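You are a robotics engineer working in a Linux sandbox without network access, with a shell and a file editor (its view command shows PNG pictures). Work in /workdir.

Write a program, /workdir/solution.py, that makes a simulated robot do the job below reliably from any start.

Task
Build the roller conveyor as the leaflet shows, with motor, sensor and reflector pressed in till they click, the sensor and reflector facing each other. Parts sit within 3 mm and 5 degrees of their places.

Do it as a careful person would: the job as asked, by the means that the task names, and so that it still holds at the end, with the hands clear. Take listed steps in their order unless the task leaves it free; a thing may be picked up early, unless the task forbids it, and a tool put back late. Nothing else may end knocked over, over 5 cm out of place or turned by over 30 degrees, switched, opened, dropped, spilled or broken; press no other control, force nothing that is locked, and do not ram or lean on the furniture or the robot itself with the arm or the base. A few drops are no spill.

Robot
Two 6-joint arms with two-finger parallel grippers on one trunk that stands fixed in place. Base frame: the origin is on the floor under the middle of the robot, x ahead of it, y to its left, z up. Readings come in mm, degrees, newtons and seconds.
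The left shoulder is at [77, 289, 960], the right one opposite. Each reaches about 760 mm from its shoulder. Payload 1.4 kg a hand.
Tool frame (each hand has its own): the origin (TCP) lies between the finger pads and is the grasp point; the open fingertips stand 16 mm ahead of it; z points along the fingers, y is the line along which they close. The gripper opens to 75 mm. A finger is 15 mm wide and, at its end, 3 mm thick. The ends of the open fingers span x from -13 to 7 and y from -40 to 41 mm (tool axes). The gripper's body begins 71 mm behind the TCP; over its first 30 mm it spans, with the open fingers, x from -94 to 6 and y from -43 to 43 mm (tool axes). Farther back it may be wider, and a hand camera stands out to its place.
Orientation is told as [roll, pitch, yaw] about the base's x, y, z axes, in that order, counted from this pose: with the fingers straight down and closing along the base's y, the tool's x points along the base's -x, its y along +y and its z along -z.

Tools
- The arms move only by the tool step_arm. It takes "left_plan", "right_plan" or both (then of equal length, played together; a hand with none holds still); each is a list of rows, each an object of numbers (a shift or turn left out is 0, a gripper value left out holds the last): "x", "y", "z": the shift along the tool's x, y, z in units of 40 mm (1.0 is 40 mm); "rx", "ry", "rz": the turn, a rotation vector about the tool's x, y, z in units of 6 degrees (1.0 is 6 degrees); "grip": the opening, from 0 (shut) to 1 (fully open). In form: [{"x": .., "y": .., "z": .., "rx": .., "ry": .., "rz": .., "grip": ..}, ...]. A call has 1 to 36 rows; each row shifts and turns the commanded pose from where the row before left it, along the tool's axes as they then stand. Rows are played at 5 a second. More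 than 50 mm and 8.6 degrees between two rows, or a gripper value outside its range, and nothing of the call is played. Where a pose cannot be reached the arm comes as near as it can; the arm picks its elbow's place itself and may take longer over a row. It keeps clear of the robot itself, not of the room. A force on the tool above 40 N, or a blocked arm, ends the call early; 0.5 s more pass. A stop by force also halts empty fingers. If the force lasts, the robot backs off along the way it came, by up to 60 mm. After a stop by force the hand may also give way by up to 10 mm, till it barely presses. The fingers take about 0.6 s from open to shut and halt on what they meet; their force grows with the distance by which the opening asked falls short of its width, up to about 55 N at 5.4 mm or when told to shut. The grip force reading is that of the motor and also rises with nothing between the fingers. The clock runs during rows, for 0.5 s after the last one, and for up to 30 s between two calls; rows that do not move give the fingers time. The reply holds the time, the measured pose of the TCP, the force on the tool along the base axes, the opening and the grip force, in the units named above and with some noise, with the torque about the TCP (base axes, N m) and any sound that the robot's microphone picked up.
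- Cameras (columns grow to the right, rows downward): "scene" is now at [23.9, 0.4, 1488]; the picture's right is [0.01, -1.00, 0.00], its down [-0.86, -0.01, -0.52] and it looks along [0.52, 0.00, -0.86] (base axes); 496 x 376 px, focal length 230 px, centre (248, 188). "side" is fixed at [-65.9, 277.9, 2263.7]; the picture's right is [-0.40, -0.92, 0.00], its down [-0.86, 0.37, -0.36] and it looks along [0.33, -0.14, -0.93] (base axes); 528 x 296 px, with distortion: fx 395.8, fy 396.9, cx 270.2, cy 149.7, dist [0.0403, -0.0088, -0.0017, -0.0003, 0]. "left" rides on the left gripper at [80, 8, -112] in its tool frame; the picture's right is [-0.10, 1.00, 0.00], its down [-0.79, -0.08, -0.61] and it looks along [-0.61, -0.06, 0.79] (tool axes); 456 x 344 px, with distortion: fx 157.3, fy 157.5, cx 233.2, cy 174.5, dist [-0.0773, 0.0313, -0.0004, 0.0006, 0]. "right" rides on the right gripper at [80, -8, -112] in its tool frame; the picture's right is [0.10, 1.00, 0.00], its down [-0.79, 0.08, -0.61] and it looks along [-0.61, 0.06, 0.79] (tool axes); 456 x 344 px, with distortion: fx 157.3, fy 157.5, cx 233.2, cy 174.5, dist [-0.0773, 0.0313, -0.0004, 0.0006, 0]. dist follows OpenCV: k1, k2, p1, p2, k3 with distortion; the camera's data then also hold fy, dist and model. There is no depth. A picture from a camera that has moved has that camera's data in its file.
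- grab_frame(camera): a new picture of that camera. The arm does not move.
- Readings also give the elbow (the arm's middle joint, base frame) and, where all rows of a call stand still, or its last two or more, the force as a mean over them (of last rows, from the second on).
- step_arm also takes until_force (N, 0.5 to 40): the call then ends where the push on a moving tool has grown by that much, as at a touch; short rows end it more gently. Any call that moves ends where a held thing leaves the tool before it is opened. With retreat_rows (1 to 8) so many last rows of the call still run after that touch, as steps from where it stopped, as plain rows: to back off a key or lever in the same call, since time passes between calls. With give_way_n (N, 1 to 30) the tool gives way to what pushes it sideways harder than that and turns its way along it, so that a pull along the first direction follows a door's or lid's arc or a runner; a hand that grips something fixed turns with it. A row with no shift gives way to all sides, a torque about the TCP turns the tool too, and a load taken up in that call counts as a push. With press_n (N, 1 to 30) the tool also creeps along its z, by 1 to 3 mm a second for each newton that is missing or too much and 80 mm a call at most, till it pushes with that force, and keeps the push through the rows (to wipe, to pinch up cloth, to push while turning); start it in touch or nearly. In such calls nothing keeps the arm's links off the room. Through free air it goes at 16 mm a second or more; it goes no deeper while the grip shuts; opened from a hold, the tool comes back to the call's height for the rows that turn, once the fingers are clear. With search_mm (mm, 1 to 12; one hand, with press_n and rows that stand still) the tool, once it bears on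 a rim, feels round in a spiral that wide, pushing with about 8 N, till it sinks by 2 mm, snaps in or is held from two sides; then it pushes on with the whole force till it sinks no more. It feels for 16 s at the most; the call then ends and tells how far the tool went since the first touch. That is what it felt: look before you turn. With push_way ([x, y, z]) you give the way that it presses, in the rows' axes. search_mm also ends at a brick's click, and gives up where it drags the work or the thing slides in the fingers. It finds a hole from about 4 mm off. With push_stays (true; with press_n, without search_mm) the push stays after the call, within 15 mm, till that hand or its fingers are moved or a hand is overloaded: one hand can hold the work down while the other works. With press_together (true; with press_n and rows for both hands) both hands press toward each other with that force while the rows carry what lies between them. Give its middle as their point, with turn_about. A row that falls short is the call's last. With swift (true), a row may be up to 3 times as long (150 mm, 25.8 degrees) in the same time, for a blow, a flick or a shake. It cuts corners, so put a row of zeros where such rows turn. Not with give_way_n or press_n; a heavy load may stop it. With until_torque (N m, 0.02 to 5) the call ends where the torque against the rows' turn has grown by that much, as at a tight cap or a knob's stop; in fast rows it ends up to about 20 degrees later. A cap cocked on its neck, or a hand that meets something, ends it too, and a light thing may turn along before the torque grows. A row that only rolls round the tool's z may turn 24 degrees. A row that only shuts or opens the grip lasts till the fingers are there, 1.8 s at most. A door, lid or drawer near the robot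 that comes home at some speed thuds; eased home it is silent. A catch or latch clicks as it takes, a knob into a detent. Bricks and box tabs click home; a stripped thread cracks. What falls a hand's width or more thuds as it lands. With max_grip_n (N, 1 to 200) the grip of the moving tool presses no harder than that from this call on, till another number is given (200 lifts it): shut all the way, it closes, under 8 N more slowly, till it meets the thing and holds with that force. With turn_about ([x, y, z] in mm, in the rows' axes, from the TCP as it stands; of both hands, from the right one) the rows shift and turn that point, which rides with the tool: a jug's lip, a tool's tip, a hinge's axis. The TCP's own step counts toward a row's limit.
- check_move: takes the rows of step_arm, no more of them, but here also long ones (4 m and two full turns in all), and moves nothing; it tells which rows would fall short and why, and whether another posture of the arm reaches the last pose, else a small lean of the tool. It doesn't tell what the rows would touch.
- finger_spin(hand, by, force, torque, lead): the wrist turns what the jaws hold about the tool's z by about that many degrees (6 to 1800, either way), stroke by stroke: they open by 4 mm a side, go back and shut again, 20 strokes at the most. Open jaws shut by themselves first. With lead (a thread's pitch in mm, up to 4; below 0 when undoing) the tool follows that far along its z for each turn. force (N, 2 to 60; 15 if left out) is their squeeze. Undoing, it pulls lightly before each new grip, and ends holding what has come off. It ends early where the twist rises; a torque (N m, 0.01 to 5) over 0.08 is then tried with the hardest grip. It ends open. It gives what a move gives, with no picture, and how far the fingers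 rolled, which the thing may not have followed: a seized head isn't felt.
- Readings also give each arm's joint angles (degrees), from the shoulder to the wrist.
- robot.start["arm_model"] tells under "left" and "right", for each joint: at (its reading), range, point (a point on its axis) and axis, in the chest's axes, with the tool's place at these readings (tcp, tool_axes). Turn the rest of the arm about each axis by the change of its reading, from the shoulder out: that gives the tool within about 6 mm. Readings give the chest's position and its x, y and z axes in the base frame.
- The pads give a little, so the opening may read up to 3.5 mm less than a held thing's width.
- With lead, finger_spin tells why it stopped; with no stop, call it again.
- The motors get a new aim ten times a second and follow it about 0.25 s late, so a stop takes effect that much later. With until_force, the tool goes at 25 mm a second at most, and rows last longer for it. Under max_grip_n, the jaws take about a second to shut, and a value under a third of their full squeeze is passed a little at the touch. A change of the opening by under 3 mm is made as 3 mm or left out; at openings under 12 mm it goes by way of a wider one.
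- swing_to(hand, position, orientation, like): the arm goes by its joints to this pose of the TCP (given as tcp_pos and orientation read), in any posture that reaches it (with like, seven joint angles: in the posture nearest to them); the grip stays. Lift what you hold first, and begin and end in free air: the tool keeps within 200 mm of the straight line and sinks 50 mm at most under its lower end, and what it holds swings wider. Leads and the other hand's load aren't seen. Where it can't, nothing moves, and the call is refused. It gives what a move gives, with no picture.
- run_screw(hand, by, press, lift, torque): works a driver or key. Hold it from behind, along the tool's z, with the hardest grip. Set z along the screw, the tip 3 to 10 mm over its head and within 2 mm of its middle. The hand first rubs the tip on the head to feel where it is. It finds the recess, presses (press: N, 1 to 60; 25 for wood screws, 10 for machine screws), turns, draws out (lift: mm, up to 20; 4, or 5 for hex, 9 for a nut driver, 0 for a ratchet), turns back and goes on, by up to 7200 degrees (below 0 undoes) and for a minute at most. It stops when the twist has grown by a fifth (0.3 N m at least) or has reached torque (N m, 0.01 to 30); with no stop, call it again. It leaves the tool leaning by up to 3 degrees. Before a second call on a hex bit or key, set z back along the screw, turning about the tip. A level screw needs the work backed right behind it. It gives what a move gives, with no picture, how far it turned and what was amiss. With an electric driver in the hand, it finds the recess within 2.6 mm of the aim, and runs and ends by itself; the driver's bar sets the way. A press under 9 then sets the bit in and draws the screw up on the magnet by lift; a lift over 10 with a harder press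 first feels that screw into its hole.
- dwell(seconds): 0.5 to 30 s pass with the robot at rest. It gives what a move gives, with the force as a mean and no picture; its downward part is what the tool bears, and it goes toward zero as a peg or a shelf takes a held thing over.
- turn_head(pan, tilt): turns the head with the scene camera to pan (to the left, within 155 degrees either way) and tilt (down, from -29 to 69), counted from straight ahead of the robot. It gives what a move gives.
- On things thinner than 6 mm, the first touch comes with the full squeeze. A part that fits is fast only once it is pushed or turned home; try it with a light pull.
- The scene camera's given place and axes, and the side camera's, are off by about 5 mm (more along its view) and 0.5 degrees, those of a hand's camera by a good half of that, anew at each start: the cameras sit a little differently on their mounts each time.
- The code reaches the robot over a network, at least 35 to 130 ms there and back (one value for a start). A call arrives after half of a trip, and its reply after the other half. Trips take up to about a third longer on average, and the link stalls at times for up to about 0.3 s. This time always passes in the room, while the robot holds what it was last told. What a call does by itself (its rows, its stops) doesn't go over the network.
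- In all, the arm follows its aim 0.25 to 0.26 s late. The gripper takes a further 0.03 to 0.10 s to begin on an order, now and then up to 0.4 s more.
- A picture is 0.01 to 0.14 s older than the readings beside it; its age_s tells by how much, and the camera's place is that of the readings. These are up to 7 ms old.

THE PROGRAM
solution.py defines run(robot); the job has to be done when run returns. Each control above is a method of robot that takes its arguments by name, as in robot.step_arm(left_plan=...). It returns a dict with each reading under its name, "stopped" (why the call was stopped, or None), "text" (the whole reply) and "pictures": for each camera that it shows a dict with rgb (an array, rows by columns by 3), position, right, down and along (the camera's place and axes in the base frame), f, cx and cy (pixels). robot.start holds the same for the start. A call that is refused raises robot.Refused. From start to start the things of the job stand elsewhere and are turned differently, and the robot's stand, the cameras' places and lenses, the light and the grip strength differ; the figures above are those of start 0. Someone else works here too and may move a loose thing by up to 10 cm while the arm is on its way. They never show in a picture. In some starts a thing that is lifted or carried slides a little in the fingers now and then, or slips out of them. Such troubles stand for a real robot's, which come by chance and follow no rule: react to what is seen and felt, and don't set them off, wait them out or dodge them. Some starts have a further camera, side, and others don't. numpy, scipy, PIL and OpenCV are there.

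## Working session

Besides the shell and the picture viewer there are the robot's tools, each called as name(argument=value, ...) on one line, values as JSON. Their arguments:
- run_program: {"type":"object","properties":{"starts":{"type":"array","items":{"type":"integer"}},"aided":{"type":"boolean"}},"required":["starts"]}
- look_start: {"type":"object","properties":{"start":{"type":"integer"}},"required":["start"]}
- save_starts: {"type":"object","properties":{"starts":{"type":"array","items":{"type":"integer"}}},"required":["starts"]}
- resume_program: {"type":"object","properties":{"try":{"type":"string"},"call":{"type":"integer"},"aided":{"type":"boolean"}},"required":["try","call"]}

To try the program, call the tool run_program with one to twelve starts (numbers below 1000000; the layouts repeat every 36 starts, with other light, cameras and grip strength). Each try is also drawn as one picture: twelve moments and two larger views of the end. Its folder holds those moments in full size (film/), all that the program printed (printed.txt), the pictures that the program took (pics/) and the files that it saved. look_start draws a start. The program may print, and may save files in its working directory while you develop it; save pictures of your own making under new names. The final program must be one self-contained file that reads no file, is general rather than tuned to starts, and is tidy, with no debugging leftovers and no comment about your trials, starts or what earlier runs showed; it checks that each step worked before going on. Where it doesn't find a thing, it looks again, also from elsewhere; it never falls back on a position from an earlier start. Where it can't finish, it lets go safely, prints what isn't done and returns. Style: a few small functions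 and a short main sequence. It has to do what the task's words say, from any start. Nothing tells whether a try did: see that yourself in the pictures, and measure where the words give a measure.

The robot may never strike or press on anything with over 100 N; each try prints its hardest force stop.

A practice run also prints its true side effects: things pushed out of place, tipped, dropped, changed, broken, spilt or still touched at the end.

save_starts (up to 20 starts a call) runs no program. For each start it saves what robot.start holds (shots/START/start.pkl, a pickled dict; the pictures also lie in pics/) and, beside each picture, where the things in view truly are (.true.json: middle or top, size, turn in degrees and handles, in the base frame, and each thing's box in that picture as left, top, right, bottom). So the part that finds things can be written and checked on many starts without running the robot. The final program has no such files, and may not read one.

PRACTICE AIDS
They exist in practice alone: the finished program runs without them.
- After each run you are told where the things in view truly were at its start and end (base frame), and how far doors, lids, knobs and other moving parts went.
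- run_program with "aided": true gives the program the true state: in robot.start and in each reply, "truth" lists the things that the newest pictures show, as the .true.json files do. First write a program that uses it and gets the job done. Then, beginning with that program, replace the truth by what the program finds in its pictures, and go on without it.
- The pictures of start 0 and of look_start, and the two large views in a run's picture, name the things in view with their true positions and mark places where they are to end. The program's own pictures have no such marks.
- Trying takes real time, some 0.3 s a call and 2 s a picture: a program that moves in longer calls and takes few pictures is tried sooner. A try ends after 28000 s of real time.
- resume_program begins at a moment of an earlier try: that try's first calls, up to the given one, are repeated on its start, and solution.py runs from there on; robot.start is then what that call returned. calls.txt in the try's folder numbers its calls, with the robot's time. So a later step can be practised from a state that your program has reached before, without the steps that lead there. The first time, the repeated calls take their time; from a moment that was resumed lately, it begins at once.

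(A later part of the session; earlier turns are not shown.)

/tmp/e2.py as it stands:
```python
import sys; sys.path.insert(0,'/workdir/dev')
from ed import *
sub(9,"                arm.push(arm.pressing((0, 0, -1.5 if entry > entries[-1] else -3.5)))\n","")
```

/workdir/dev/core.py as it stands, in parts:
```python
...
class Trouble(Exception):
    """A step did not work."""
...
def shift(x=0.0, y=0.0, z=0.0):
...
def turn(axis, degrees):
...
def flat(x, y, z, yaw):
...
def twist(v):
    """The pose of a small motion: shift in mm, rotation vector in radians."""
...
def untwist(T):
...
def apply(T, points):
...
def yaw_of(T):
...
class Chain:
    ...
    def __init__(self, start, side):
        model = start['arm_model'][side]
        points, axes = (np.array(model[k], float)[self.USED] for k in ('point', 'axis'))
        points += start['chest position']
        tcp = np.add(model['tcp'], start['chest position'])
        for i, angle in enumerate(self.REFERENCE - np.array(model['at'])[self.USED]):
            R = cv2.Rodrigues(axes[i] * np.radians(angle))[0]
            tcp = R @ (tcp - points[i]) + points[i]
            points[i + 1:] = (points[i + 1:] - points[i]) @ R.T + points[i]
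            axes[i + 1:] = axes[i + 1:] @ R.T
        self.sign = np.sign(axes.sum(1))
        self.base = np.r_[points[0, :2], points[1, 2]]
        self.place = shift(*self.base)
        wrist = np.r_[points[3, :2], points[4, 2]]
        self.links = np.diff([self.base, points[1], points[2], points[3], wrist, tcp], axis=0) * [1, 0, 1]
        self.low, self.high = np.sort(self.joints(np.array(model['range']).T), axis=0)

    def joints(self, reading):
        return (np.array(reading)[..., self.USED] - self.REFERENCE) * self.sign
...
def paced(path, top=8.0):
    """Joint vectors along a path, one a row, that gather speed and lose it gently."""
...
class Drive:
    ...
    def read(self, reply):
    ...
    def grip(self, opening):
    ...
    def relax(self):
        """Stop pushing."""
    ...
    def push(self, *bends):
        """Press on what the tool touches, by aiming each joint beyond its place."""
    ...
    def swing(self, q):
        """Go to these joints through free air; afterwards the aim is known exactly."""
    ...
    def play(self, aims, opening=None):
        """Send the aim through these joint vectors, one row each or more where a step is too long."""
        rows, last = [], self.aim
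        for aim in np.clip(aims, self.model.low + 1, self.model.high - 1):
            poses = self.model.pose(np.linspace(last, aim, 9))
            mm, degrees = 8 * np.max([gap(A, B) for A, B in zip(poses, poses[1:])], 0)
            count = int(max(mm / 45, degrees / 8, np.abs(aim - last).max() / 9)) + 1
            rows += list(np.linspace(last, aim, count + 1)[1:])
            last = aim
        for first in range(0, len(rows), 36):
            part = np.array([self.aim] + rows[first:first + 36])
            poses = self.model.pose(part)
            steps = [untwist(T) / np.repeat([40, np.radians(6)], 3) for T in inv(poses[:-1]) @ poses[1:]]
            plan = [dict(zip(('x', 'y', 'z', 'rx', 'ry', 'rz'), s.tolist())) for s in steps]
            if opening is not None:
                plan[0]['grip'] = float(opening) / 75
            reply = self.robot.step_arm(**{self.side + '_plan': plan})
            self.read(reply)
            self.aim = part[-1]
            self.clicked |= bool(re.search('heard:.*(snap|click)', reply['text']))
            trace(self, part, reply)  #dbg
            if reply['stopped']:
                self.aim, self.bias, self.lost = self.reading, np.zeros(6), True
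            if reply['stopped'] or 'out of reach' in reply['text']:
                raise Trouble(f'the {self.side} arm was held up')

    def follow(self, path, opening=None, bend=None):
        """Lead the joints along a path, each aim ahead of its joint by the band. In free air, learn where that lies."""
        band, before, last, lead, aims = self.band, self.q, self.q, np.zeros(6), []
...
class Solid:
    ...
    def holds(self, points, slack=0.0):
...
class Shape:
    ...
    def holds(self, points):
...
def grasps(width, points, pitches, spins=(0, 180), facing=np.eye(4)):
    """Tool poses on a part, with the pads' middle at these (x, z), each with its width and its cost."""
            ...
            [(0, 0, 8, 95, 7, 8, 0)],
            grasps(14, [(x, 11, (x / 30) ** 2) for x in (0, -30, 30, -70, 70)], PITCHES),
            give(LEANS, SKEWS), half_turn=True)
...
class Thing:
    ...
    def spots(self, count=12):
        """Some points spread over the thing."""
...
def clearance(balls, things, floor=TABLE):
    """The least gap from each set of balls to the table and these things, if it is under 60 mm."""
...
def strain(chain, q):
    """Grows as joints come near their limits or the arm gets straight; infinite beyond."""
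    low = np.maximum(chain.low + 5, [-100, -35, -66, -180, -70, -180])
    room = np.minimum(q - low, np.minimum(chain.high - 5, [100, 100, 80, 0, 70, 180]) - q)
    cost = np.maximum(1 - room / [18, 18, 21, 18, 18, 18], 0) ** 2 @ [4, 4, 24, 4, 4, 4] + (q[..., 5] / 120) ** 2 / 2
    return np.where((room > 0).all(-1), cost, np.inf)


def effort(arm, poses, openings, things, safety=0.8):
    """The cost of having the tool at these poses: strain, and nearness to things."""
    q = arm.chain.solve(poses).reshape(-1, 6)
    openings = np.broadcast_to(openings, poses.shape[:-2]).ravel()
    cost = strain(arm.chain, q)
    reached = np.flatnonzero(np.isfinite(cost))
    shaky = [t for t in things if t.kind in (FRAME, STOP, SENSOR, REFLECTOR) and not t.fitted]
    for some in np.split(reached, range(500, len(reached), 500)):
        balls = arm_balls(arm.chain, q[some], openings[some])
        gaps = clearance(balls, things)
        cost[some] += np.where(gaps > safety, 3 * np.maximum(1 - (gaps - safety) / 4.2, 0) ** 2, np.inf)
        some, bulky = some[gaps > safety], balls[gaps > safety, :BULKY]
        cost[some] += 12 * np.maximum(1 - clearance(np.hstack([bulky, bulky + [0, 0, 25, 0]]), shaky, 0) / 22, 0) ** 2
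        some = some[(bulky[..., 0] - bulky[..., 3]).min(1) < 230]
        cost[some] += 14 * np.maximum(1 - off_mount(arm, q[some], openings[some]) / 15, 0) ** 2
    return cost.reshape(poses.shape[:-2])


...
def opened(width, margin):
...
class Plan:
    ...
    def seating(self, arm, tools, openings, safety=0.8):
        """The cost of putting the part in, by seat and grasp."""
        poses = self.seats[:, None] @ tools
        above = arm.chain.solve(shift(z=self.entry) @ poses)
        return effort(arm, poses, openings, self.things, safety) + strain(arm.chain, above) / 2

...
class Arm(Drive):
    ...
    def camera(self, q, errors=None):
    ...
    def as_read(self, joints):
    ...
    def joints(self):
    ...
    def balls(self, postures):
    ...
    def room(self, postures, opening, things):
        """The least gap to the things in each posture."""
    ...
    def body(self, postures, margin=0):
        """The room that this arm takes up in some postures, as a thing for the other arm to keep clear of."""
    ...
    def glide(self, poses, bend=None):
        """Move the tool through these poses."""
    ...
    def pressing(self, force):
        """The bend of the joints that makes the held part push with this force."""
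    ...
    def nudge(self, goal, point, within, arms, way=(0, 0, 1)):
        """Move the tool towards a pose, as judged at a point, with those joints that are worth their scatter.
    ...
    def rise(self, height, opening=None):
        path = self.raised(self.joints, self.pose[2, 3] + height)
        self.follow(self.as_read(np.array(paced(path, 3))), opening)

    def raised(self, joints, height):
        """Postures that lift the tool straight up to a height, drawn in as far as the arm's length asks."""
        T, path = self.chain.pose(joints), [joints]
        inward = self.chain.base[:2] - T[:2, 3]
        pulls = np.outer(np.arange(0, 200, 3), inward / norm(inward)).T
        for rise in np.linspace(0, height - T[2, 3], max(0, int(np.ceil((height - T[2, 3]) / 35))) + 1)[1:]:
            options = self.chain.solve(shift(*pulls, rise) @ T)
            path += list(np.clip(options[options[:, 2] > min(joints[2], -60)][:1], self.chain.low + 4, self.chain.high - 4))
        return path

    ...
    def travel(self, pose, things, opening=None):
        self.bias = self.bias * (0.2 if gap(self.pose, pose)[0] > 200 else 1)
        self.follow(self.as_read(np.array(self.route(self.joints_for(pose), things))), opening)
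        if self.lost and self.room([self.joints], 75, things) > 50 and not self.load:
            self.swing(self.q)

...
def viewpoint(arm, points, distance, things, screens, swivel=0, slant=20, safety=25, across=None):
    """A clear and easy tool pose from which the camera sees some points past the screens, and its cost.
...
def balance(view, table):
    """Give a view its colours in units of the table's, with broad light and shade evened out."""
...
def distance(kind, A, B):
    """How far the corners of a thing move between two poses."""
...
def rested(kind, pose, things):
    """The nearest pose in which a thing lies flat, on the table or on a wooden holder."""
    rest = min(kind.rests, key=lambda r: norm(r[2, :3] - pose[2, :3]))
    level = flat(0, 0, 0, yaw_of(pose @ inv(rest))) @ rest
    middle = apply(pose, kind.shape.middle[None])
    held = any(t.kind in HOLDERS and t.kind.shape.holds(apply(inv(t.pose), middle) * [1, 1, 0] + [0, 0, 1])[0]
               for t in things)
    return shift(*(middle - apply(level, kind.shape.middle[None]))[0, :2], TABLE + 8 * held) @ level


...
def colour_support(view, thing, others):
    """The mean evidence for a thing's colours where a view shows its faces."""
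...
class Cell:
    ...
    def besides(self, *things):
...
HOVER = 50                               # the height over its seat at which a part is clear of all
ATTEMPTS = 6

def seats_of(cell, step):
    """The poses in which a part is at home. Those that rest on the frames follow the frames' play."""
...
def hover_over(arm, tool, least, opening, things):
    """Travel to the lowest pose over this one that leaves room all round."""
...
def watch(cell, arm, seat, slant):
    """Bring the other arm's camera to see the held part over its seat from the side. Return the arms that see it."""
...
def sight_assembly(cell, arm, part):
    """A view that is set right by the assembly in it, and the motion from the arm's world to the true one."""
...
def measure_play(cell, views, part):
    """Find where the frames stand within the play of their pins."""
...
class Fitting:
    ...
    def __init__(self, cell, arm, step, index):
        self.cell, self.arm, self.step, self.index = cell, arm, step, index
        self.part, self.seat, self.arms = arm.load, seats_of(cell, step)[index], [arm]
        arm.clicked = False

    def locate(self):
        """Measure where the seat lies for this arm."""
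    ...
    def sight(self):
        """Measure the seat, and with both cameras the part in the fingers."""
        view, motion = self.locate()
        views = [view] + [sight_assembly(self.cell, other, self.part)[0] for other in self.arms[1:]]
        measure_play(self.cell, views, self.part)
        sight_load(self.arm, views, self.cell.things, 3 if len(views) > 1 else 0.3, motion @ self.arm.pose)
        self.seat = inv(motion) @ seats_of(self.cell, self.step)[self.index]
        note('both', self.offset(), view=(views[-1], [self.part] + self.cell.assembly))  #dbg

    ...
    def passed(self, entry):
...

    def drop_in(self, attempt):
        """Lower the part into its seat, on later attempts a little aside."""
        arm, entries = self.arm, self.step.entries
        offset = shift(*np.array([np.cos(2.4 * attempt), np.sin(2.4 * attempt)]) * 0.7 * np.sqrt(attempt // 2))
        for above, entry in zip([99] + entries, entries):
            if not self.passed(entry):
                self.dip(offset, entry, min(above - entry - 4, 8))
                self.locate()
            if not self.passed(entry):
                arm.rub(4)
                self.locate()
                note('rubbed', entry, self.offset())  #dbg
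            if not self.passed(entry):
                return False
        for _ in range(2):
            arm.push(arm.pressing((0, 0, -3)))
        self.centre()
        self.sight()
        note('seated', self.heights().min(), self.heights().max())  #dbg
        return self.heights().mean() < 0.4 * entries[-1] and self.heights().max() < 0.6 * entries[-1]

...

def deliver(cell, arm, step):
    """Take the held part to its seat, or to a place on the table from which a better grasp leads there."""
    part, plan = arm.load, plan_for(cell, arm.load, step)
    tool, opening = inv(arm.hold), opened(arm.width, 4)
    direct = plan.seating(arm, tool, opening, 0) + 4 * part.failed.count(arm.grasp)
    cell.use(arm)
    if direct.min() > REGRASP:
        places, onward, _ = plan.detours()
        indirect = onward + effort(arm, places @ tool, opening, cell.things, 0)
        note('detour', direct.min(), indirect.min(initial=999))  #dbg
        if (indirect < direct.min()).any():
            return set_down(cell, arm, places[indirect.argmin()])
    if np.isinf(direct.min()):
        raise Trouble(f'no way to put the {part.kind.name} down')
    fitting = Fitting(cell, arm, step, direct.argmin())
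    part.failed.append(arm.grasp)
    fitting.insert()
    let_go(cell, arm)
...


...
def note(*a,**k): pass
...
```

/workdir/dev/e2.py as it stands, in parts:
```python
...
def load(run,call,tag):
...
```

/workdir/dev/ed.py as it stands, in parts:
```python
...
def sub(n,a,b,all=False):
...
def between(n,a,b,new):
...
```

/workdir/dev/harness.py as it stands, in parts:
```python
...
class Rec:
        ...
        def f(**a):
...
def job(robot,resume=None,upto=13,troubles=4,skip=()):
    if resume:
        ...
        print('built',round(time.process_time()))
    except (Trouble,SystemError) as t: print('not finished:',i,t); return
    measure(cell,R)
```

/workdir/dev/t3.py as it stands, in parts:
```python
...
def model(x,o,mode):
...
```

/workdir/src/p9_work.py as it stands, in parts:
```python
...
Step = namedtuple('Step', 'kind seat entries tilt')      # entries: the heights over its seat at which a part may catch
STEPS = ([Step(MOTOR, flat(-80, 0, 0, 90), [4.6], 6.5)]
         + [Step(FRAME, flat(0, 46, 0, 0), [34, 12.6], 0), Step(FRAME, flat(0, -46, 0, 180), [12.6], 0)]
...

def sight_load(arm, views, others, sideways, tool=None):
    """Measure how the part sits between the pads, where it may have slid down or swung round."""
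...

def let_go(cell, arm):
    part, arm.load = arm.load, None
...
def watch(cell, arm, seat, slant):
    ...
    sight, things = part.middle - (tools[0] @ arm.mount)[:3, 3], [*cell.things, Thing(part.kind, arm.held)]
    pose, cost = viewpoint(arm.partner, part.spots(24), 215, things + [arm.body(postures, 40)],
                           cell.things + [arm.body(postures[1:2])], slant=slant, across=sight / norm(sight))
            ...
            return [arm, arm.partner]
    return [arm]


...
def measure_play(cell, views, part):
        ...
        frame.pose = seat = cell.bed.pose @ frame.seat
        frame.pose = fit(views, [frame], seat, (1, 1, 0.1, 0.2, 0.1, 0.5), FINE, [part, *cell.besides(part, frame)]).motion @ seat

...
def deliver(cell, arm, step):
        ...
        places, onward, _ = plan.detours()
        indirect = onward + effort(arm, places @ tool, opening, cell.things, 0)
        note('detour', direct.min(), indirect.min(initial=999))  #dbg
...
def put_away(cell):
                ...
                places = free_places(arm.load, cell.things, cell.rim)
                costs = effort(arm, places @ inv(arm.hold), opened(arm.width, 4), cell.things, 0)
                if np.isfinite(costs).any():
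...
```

```bash
cd /workdir/dev; cat ed.py
./E <<'EOF'
sub(2,"""        for aim in np.clip(aims, self.model.low + 1, self.model.high - 1):""","""        for aim in np.clip(aims, self.model.low + 1, self.model.high - 1):""")
sub(2,"""        self.low, self.high = np.sort(self.joints(np.array(model['range']).T), axis=0)
""","""        self.low, self.high = np.sort(self.joints(np.array(model['range']).T), axis=0)
        self.low[2] = -71      # the elbow is almost straight there
""")
sub(2,"""            if reply['stopped']:
                self.aim, self.bias, self.lost = self.reading, np.zeros(6), True
            if reply['stopped'] or 'out of reach' in reply['text']:
                raise""","""            if reply['stopped']:
                self.aim, self.bias, self.lost = self.reading, np.zeros(6), True
            elif 'out of reach' in reply['text']:
                self.lost = True
                self.swing(self.q + max(0, -62 - self.q[2]) * np.array([0, -0.5, 1, -0.5, 0, 0]))
            if reply['stopped'] or 'out of reach' in reply['text']:
                raise""")
sub(6,"""        self.follow(self.as_read(np.array(paced(path, 3))), opening)

""","""        self.follow(self.as_read(np.array(paced(path, 3))), opening)
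        if self.lost:
            self.swing(self.q)

""")
sub(6,"min(joints[2], -60)]","min(joints[2] + rise / 10, -54)]")
sub(6,"""        if self.lost and self.room([self.joints], 75, things) > 50 and not self.load:
            self.swing(self.q)""","""        if self.lost or not self.load and self.room([self.joints], self.width, things) > 30:
            self.swing(self.q)""")
sub(4,"""        cost[some] += np.where(gaps > safety, 3 * np.maximum(1 - (gaps - safety) / 4.2, 0) ** 2, np.inf)
        some, bulky = some[gaps > safety], balls[gaps > safety, :BULKY]""","""        cost[some] += np.where(gaps > -3, 3 * np.maximum(1 - gaps / 4.2, 0) ** 2 - 12 * np.minimum(gaps, 0), np.inf)
        some, bulky = some[gaps > -3], balls[gaps > -3, :BULKY]""")
sub(4,"gaps = clearance(balls, things)\n","gaps = clearance(balls, things) - safety\n")
sub(4,"low = np.maximum(chain.low + 5,","low = np.maximum(chain.low + 5,")
sub(3,"grasps(14, [(x, 11, (x / 30) ** 2) for x in (0, -30, 30, -70, 70)], PITCHES)","grasps(14, [(x, z, (x / 30) ** 2 + 2 * (z > 11)) for x in (0, -30, 30, -70, 70) for z in (11, 14)], PITCHES)")
sub(4,"""        return effort(arm, poses, openings, self.things, safety) + strain(arm.chain, above) / 2""","""        loose = 4 * (openings > 50)      # held by its ends, a part may roll in the fingers
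        return effort(arm, poses, openings, self.things, safety) + strain(arm.chain, above) / 2 + loose""")
sub(7,'''    """The nearest pose in which a thing lies flat, on the table or on a wooden holder."""
    rest = min(kind.rests, key=lambda r: norm(r[2, :3] - pose[2, :3]))
    level = flat(0, 0, 0, yaw_of(pose @ inv(rest))) @ rest
    middle = apply(pose, kind.shape.middle[None])
    held = any(t.kind in HOLDERS and t.kind.shape.holds(apply(inv(t.pose), middle) * [1, 1, 0] + [0, 0, 1])[0]
               for t in things)
    return shift(*(middle - apply(level, kind.shape.middle[None]))[0, :2], TABLE + 8 * held) @ level''','''    """The nearest pose in which a thing lies flat, on the table or on a wooden holder. On the bed it may lie anyhow."""
    rest = min(kind.rests, key=lambda r: norm(r[2, :3] - pose[2, :3]))
    level = flat(0, 0, 0, yaw_of(pose @ inv(rest))) @ rest
    middle = apply(pose, kind.shape.middle[None])
    under = {t.kind for t in things if t.kind in (BED, *HOLDERS)
             and t.kind.shape.holds(apply(inv(t.pose), middle) * [1, 1, 0] + [0, 0, -1 if t.kind is BED else 1])[0]}
    if BED in under:
        return pose
    return shift(*(middle - apply(level, kind.shape.middle[None]))[0, :2], TABLE + 8 * bool(under)) @ level''')
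sub(9,"Step(MOTOR, flat(-80, 0, 0, 90), [4.6], 6.5)","Step(MOTOR, flat(-80, 0, 0, 90), [4.6], 9)")
between(9,"def sight_load(","def let_go(",'''def refit(views, part, starts, frame, leeway, others):
    """Fit a part from several poses, the likeliest first. Leave it in the best, and return that fit's quality."""
    options = []
    for part.pose in starts:
        found = fit(views, [part], frame, leeway, COARSE[1:] + FINE[-1:], others, wary=True)
        part.pose = found.motion @ part.pose
        support = np.mean([colour_support(view, part, others) for view in views])
        options.append((found.quality + support - 0.09 * bool(options), found.quality, part.pose))
    _, quality, part.pose = max(options, key=lambda option: option[0])
    part.option = int(np.argmax([o[0] for o in options]))  #dbg
    return quality


def sight_load(arm, views, others, sideways, tool=None):
    """Measure how the part sits between the pads, where it may have slid down or swung round."""
    tool, part = arm.pose if tool is None else tool, arm.load
    frame = tool @ shift(z=PAD) @ turn('y', np.degrees(np.arctan2(-tool[2, 0], -tool[2, 2])))
    local, radius = inv(frame) @ tool @ arm.hold, part.kind.shape.radius
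    slides = [*shift(z=np.arange(0, min(np.ptp(apply(local, part.kind.shape.corners)[:, 2]) / 2.5, 25), 4)),
              *turn('y', np.array([-450, 450]) / radius), *[shift(x) for x in (-10, 10, -20, 20) if abs(x) < radius / 5]]
    quality = refit(views, part, frame @ slides @ local, frame, (sideways, 0.7, 3, 0.7, 3, 0.7), others)
    note('load', quality, part.option, untwist(inv(frame) @ part.pose @ inv(local)), arm.width, view=(views[0], [part]))  #dbg
    if quality < 0.25:
        raise Trouble(f'the {part.kind.name} does not show in the fingers')
    arm.hold = inv(tool) @ part.pose


''')
between(9,"    pose, cost = viewpoint(arm.partner, part.spots(24)","    return [arm]\n",'''    for margin in (40, 20):
        pose, cost = viewpoint(arm.partner, part.spots(24), 215, things + [arm.body(postures, margin)],
                               cell.things + [arm.body(postures[1:2])], slant=slant, across=sight / norm(sight))
        eye = part.middle - (pose @ arm.partner.mount)[:3, 3]  #dbg
        note('watch', cost, norm(eye), np.degrees(np.arccos(eye @ sight / norm(eye) / norm(sight))))  #dbg
        with contextlib.suppress(Trouble):
            if np.isfinite(cost):
                arm.partner.travel(pose, things, 75)
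                return [arm, arm.partner]
''')
sub(9,"""    \"\"\"Find where the frames stand within the play of their pins.\"\"\"""","""    \"\"\"Find how the frames stand and lean within the play of their pins.\"\"\"""")
sub(9,"(1, 1, 0.1, 0.2, 0.1, 0.5), FINE,","(1, 1, 0.1, 1, 0.1, 0.5), FINE,")
sub(9,"indirect = onward + effort(arm, places @ tool, opening, cell.things, 0)","indirect = onward + effort(arm, shift(z=3) @ places @ tool, opening, cell.things, 0)")
sub(9,"costs = effort(arm, places @ inv(arm.hold)","costs = effort(arm, shift(z=3) @ places @ inv(arm.hold)")
EOF
grep -n "def between" -A6 ed.py; sed -n '/^def watch/,/^def sight_assembly/p' ../src/p9_work.py
```

```text
import os; os.chdir('/workdir/src')
import glob
def F(n): return glob.glob(f'p{n}_*.py')[0]
def sub(n,a,b,all=False):
    f=F(n); s=open(f).read(); assert a in s,(f,a); open(f,'w').write(s.replace(a,b) if all else s.replace(a,b,1))
def between(n,a,b,new):
    f=F(n); s=open(f).read(); i=s.index(a); j=s.index(b,i) if b else len(s); open(f,'w').write(s[:i]+new+s[j:])
6:def between(n,a,b,new):
7-    f=F(n); s=open(f).read(); i=s.index(a); j=s.index(b,i) if b else len(s); open(f,'w').write(s[:i]+new+s[j:])
def watch(cell, arm, seat, slant):
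    """Bring the other arm's camera to see the held part over its seat from the side. Return the arms that see it."""
    tools = shift(z=np.array([30, 10, 80])) @ seat @ inv(arm.hold)
    postures = [arm.joints, *np.where(np.isnan(arm.chain.solve(tools)), arm.joints, arm.chain.solve(tools))]
    part = Thing(arm.load.kind, tools[0] @ arm.hold)
    sight, things = part.middle - (tools[0] @ arm.mount)[:3, 3], [*cell.things, Thing(part.kind, arm.held)]
    for margin in (40, 20):
        pose, cost = viewpoint(arm.partner, part.spots(24), 215, things + [arm.body(postures, margin)],
                               cell.things + [arm.body(postures[1:2])], slant=slant, across=sight / norm(sight))
        eye = part.middle - (pose @ arm.partner.mount)[:3, 3]  #dbg
        note('watch', cost, norm(eye), np.degrees(np.arccos(eye @ sight / norm(eye) / norm(sight))))  #dbg
        with contextlib.suppress(Trouble):
            if np.isfinite(cost):
                arm.partner.travel(pose, things, 75)
                return [arm, arm.partner]
    return [arm]


def sight_assembly(cell, arm, part):
```

```bash
cd /workdir/dev; ./E <<'EOF'
sub(9,"ATTEMPTS = 6","ATTEMPTS = 4")
sub(9,"""seats_of(cell, step)[index], [arm]
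        arm.clicked = False""","""seats_of(cell, step)[index], [arm]
        self.attempt, arm.clicked = 0, False""")
sub(9,"""                break
            self.locate()
        note('aimed'""","""                break
            (self.sight if self.attempt % 2 and round_ == 0 else self.locate)()
        note('aimed'""")
between(9,"    def drop_in(","def deliver(",'''    def drop_in(self):
        """Lower the part into its seat, on later attempts a little aside."""
        arm, entries, turns = self.arm, self.step.entries, self.attempt + ATTEMPTS * (len(self.part.failed) - 1)
        offset = shift(*np.array([np.cos(2.4 * turns), np.sin(2.4 * turns)]) * 0.7 * np.sqrt(turns // 2))
        for above, entry in zip([99] + entries, entries):
            if not self.passed(entry):
                self.dip(offset, entry, min(above - entry - 4, 8))
                self.locate()
            if not self.passed(entry):
                arm.rub(4)
                self.locate()
                note('rubbed', entry, self.offset())  #dbg
            if not self.passed(entry):
                return False
        for _ in range(2):
            arm.push(arm.pressing((0, 0, -3)))
        self.centre()
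        felt = self.heights()
        self.sight()
        heights = np.maximum(felt, self.heights())
        note('seated', felt.mean(), felt.max(), self.heights().mean(), self.heights().max())  #dbg
        return heights.mean() < 0.4 * entries[-1] and heights.max() < 0.6 * entries[-1]

    def centre(self):
        """Shift the seated part to the middle of its play. A frame that leans under it is stood up that way."""
        for round_ in range(4):
            home = inv(self.locate()[1]) @ self.cell.bed.pose @ self.step.seat
            off = (inv(home) @ self.arm.held)[:2, 3]
            off *= np.abs(off) > (1.2, 2.2)
            if round_ == 3 or not off.any():
                return
            self.arm.relax()
            self.arm.nudge(shift(*[0, 0, 0.5] - home[:3, :2] @ off) @ self.arm.pose, home[:3, 3], 0, (30, 30, 30))

    def slide_in(self):
        """Set the part's foot down with a corner in its socket, slide it into that corner, stand it up and press."""
        arm, entry, corners = self.arm, self.step.entries[0], np.array([45, 135, 225, 315])
        offsets = turn('z', corners) @ shift(-6.5 if self.part.kind is MOTOR else -4) @ turn('y', self.step.tilt) @ turn('z', -corners)
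        ways = (self.seat @ turn('z', corners))[:, :3, 0]
        cost = effort(arm, shift(z=entry) @ self.seat @ offsets @ inv(arm.hold), arm.width, self.cell.things, 0)
        cost -= ways @ (self.seat[:3, 3] - arm.chain.base) / 125
        best = np.argsort(cost)[self.attempt % max(1, (cost < cost.min() + 12).sum())]
        note('corner', cost, best)  #dbg
        self.dip(offsets[best], entry, 8)
        self.slide(ways[best])
        if norm(self.aside()) > 7:
            return False
        upright = untwist(inv(arm.held) @ shift(*arm.held[:3, 3] - self.seat[:3, 3]) @ self.seat)
        arm.glide([arm.held @ twist(share * upright) @ inv(arm.hold) for share in (0.33, 0.67, 1)],
                  arm.pressing(ways[best] - [0, 0, 3]))
        note('upright', self.offset())  #dbg
        arm.push(arm.pressing((0, 0, -4)))
        self.locate()
        if self.heights().mean() > 0.6 * entry:
            arm.rub(4)
            self.locate()
        note('sunk', self.heights().min(), self.heights().max())  #dbg
        return self.heights().mean() < 2.5 + 0.3 * entry + self.attempt / 2 and norm(self.aside()) < 7 and self.press_home()

    def aside(self):
        return (self.arm.held - self.seat)[:3, 3] * [1, 1, 0]

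    def slide(self, way):
        """Slide the tilted part on the rim, towards the corner that lies this way, till it sinks."""
        arm, height = self.arm, self.heights().mean()
        for force in (1, 2, 3):
            heading = (3 * way - self.aside()) / norm(3 * way - self.aside())
            arm.glide([shift(*heading * mm) @ arm.pose for mm in (2, 4, 6)], arm.pressing(force * heading - [0, 0, 2.5]))
            note('slid', force, self.offset())  #dbg
            if self.aside() @ way > (-1.5 if self.heights().mean() < height - 2 else 1.5):
                return

    def press(self, *forces):
        for force in forces:
            with contextlib.suppress(Trouble):
                if not self.arm.clicked:
                    self.arm.push(self.arm.pressing((0, 0, -force)))
                    note('press', force, self.offset())  #dbg
        return self.arm.clicked

    def press_home(self):
        """Press on the part till it clicks. If it sticks, let it settle between the fingers and press harder."""
        arm = self.cell.use(self.arm)
        self.arms = [arm]
        if not self.press(12, 18, 21):
            arm.relax()
            arm.grip(opened(arm.width, 3))
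            arm.grip(0)
        with contextlib.suppress(Trouble):
            if not self.press(18):
                arm.rub(18)
                note('press rub', self.offset())  #dbg
        return self.press(24, 30)

    def insert(self):
        """Get the part in. Where it stays on a rim, lift it, look anew and try again."""
        arm = self.arm
        hover_over(arm, self.seat @ inv(arm.hold), HOVER, arm.width, self.cell.things)
        for self.attempt in range(ATTEMPTS):
            self.arms = watch(self.cell, arm, self.seat, (50, 20, 70)[self.attempt % 3])
            self.sight()
            if self.slide_in() if self.step.tilt else self.drop_in():
                return
            arm.relax()
            arm.rise(HOVER - self.heights().mean())
        raise Trouble(f'the {self.part.kind.name} does not go in')

    def check(self):
        """Measure the part that has been let go against the bed, and count it as fitted if it is at home."""
        cell, part, lift = self.cell, self.part, self.step.entries[-1]
        part.pose = seat = seats_of(cell, self.step)[0]
        part.seat, views = inv(cell.bed.pose) @ seat, []
        for arm in self.arms:
            with contextlib.suppress(Trouble):
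                views.append(sight_assembly(cell, arm, part)[0])
        slopes = turn('y', np.degrees(lift / part.kind.shape.corners[:, 0].max()) * np.array([0, -0.5, 0.5]))
        starts = [seat, *shift(z=lift * np.array([1, 0.5, 0.5])) @ seat @ slopes]
        quality = refit(views, part, starts, seat, (2, 2, 2, 2, 2, 2), cell.besides(part)) if views else 1
        part.fitted = self.arm.clicked or quality > 0.3 and distance(part.kind, part.pose, seat) < 7
        note('check', part.fitted, quality, part.option, untwist(inv(seat) @ part.pose), view=(views[-1], [part] + cell.assembly) if views else None)  #dbg
        if part.fitted:
            part.pose = seat


''')
sub(9,"+ 4 * part.failed.count(arm.grasp)","+ 5 * part.failed.count(arm.grasp)")
EOF
cat > ck1.py <<'EOF'
# check hypotheses and frame roll on dumps
import sys
from e2 import *
for d in sorted(sum((glob.glob(f'/workdir/runs/{a}*') for a in sys.argv[1:]),[])):
    run=d.split('/')[-1]; out=[]; step=0; rolls=[]
    for l in open(d+'/notes.txt'):
        p=l.split()
        if p[2]=='STEP': step=int(p[3]); cell=pickle.load(open(f'{d}/step{step}.pkl','rb'))[0]; n=0
        if p[2]=='check' and 0<step<11:
            v,t,tr=load(run,int(p[0]),'check'); balance(v,min(cell.arms,key=lambda a:gap(a.camera(v.q),v.pose)[0]).table)
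            part=t[0]; seat=part.pose; lift=STEPS[step].entries[-1]
            if part.kind in(ROLLER,DRIVE_ROLLER): seat=flat(*seat[:3,3],yaw_of(seat))
            slopes = turn('y', np.degrees(lift / part.kind.shape.corners[:, 0].max()) * np.array([0, -0.5, 0.5]))
            q=refit([v],part,[seat, *shift(z=lift * np.array([1, 0.5, 0.5])) @ seat @ slopes],seat,(2,)*6,[x for x in t if x is not part])
            out.append(f'{step}:{q:.2f}/{distance(part.kind,part.pose,seat):.0f}'+(f'!{part.option}' if part.option else ''))
        if p[2]=='both' and step in(8,9) and n<3:
            n+=1; c=int(p[0]); V=[load(run,c,'both')]; 
            try: V.append(load(run,c-1,'bed'))
            except Exception: pass
            t=V[0][1]; cell.things=t[1:]; measure_play(cell,[x[0] for x in V],t[0])
            rolls.append('/'.join('%.1f'%np.degrees(untwist(inv(cell.bed.pose@f.seat)@f.pose)[3]) for f in t if f.kind is FRAME))
    print(run,' '.join(out),'|',' '.join(rolls))
EOF
python ck1.py 028
```

```text
028_start1 1:0.70/2 2:0.79/2 3:0.51/1 4:0.57/0 5:0.60/0 6:0.40/3 | 
028_start11 1:0.74/2 2:0.79/1 3:0.51/1 4:0.46/3 5:0.66/1 6:0.57/1 7:0.66/2 8:0.85/1 9:0.73/1 10:0.66/1 | 0.3/0.0 0.7/-0.3 0.1/-0.4 0.1/-0.3
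028_start13 1:0.64/1 | 
028_start14 1:0.77/1 2:0.76/2 3:0.81/0 4:0.59/2 5:0.77/3 6:0.59/1 7:0.76/2 8:0.76/2 9:0.82/1 10:0.67/2 | -0.2/0.2 0.4/0.2 0.4/0.3 -0.0/0.3
028_start16 1:0.65/2 2:0.77/1 3:0.74/1 4:0.61/1 5:0.58/1 6:0.65/1 7:0.57/2 8:0.84/1 9:0.69/2 10:0.67/1 | 0.0/0.3 -0.3/0.2 -0.1/0.2 0.1/-0.0 -0.1/0.0
028_start17 1:0.67/2 2:0.76/2 3:0.80/1 4:0.50/1 5:0.61/1 6:0.53/1 7:0.67/18!1 8:0.86/1 9:0.69/2 10:0.75/2 | 0.6/-0.1 0.4/-0.0 0.2/-0.6 -0.1/-0.5
028_start27 1:0.69/2 2:0.67/1 3:0.84/2 4:0.62/2 5:0.56/3 6:0.72/3 7:0.64/1 | -0.0/0.3 2.9/0.4 2.5/0.3
028_start31 1:0.65/3 2:0.76/2 3:0.60/1 4:0.75/1 5:0.80/1 6:0.59/2 7:0.73/18!1 8:0.80/1 9:0.73/2 10:0.80/1 | 0.2/0.1 0.3/0.1 0.1/-0.4 0.2/-0.0 0.1/0.2
028_start4 1:0.65/2 2:0.59/3 | 
028_start7 1:0.76/2 2:0.69/1 3:0.61/1 4:0.61/2 5:0.73/2 | 
028_start8 1:0.60/2 2:0.62/1 3:0.76/1 4:0.58/4 5:0.67/17!1 6:0.68/6 7:0.79/1 8:0.76/1 9:0.76/1 10:0.84/4 | -0.1/0.3 0.1/0.2 0.2/-0.6 0.4/0.0
028_start9 1:0.63/1 2:0.66/1 3:0.68/2 4:0.74/17!1 5:0.79/3 6:0.49/4 7:0.82/3 8:0.71/1 | -0.3/0.2 -0.2/0.2
```

```bash
cd /workdir/dev; ./E <<'EOF'
sub(9,"""        slopes = turn('y', np.degrees(lift / part.kind.shape.corners[:, 0].max()) * np.array([0, -0.5, 0.5]))
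        starts = [seat, *shift(z=lift * np.array([1, 0.5, 0.5])) @ seat @ slopes]
""","""        slope = np.degrees(lift / part.kind.shape.corners[:, 0].max()) / 2
        starts = [seat, *shift(z=lift / 2) @ seat @ turn('y', [-slope, slope])]
""")
sub(9,"note('check', part.fitted, quality, part.option,","note('check', part.fitted, quality, getattr(part, 'option', 0),")
EOF
python - <<'EOF'
import re
s=open('/workdir/dev/harness.py').read()
s=s.replace("    except (Trouble,SystemError) as t: print('not finished:',i,t); return","    except (Trouble,SystemError) as t: print('not finished:',i,t); return")
open('/workdir/dev/harness.py','w').write(s)
EOF
python pl1.py 9 4 & python pl1.py 27 1; wait; cp -r ../src /tmp/src_029
```

```text
9 [405. 108.] -82 196 R18R10L0 L0 L2^10 R6^10 L1 R1 R4 R4 L1 R12^18 R0 R0 R2 37s
27 [520. 163.] -91 262 R38^30L10L0 L2 L3^10 L10^15 L1 L1 R2 R5 L3 L1 R2 R2 R8L2 44s
4 [512. 184.] -95 262 L18L10L0 L2 L6^20 R8L1 L1 L4 R5 R5 L3 L2 R3 R3 R10L1 50s
1 [348.  99.] 172 202 R20L10L0 L0 L7L0 R4 R1 R1 R1 R17^20 L1 L1 R0 L4 R2 54s
```

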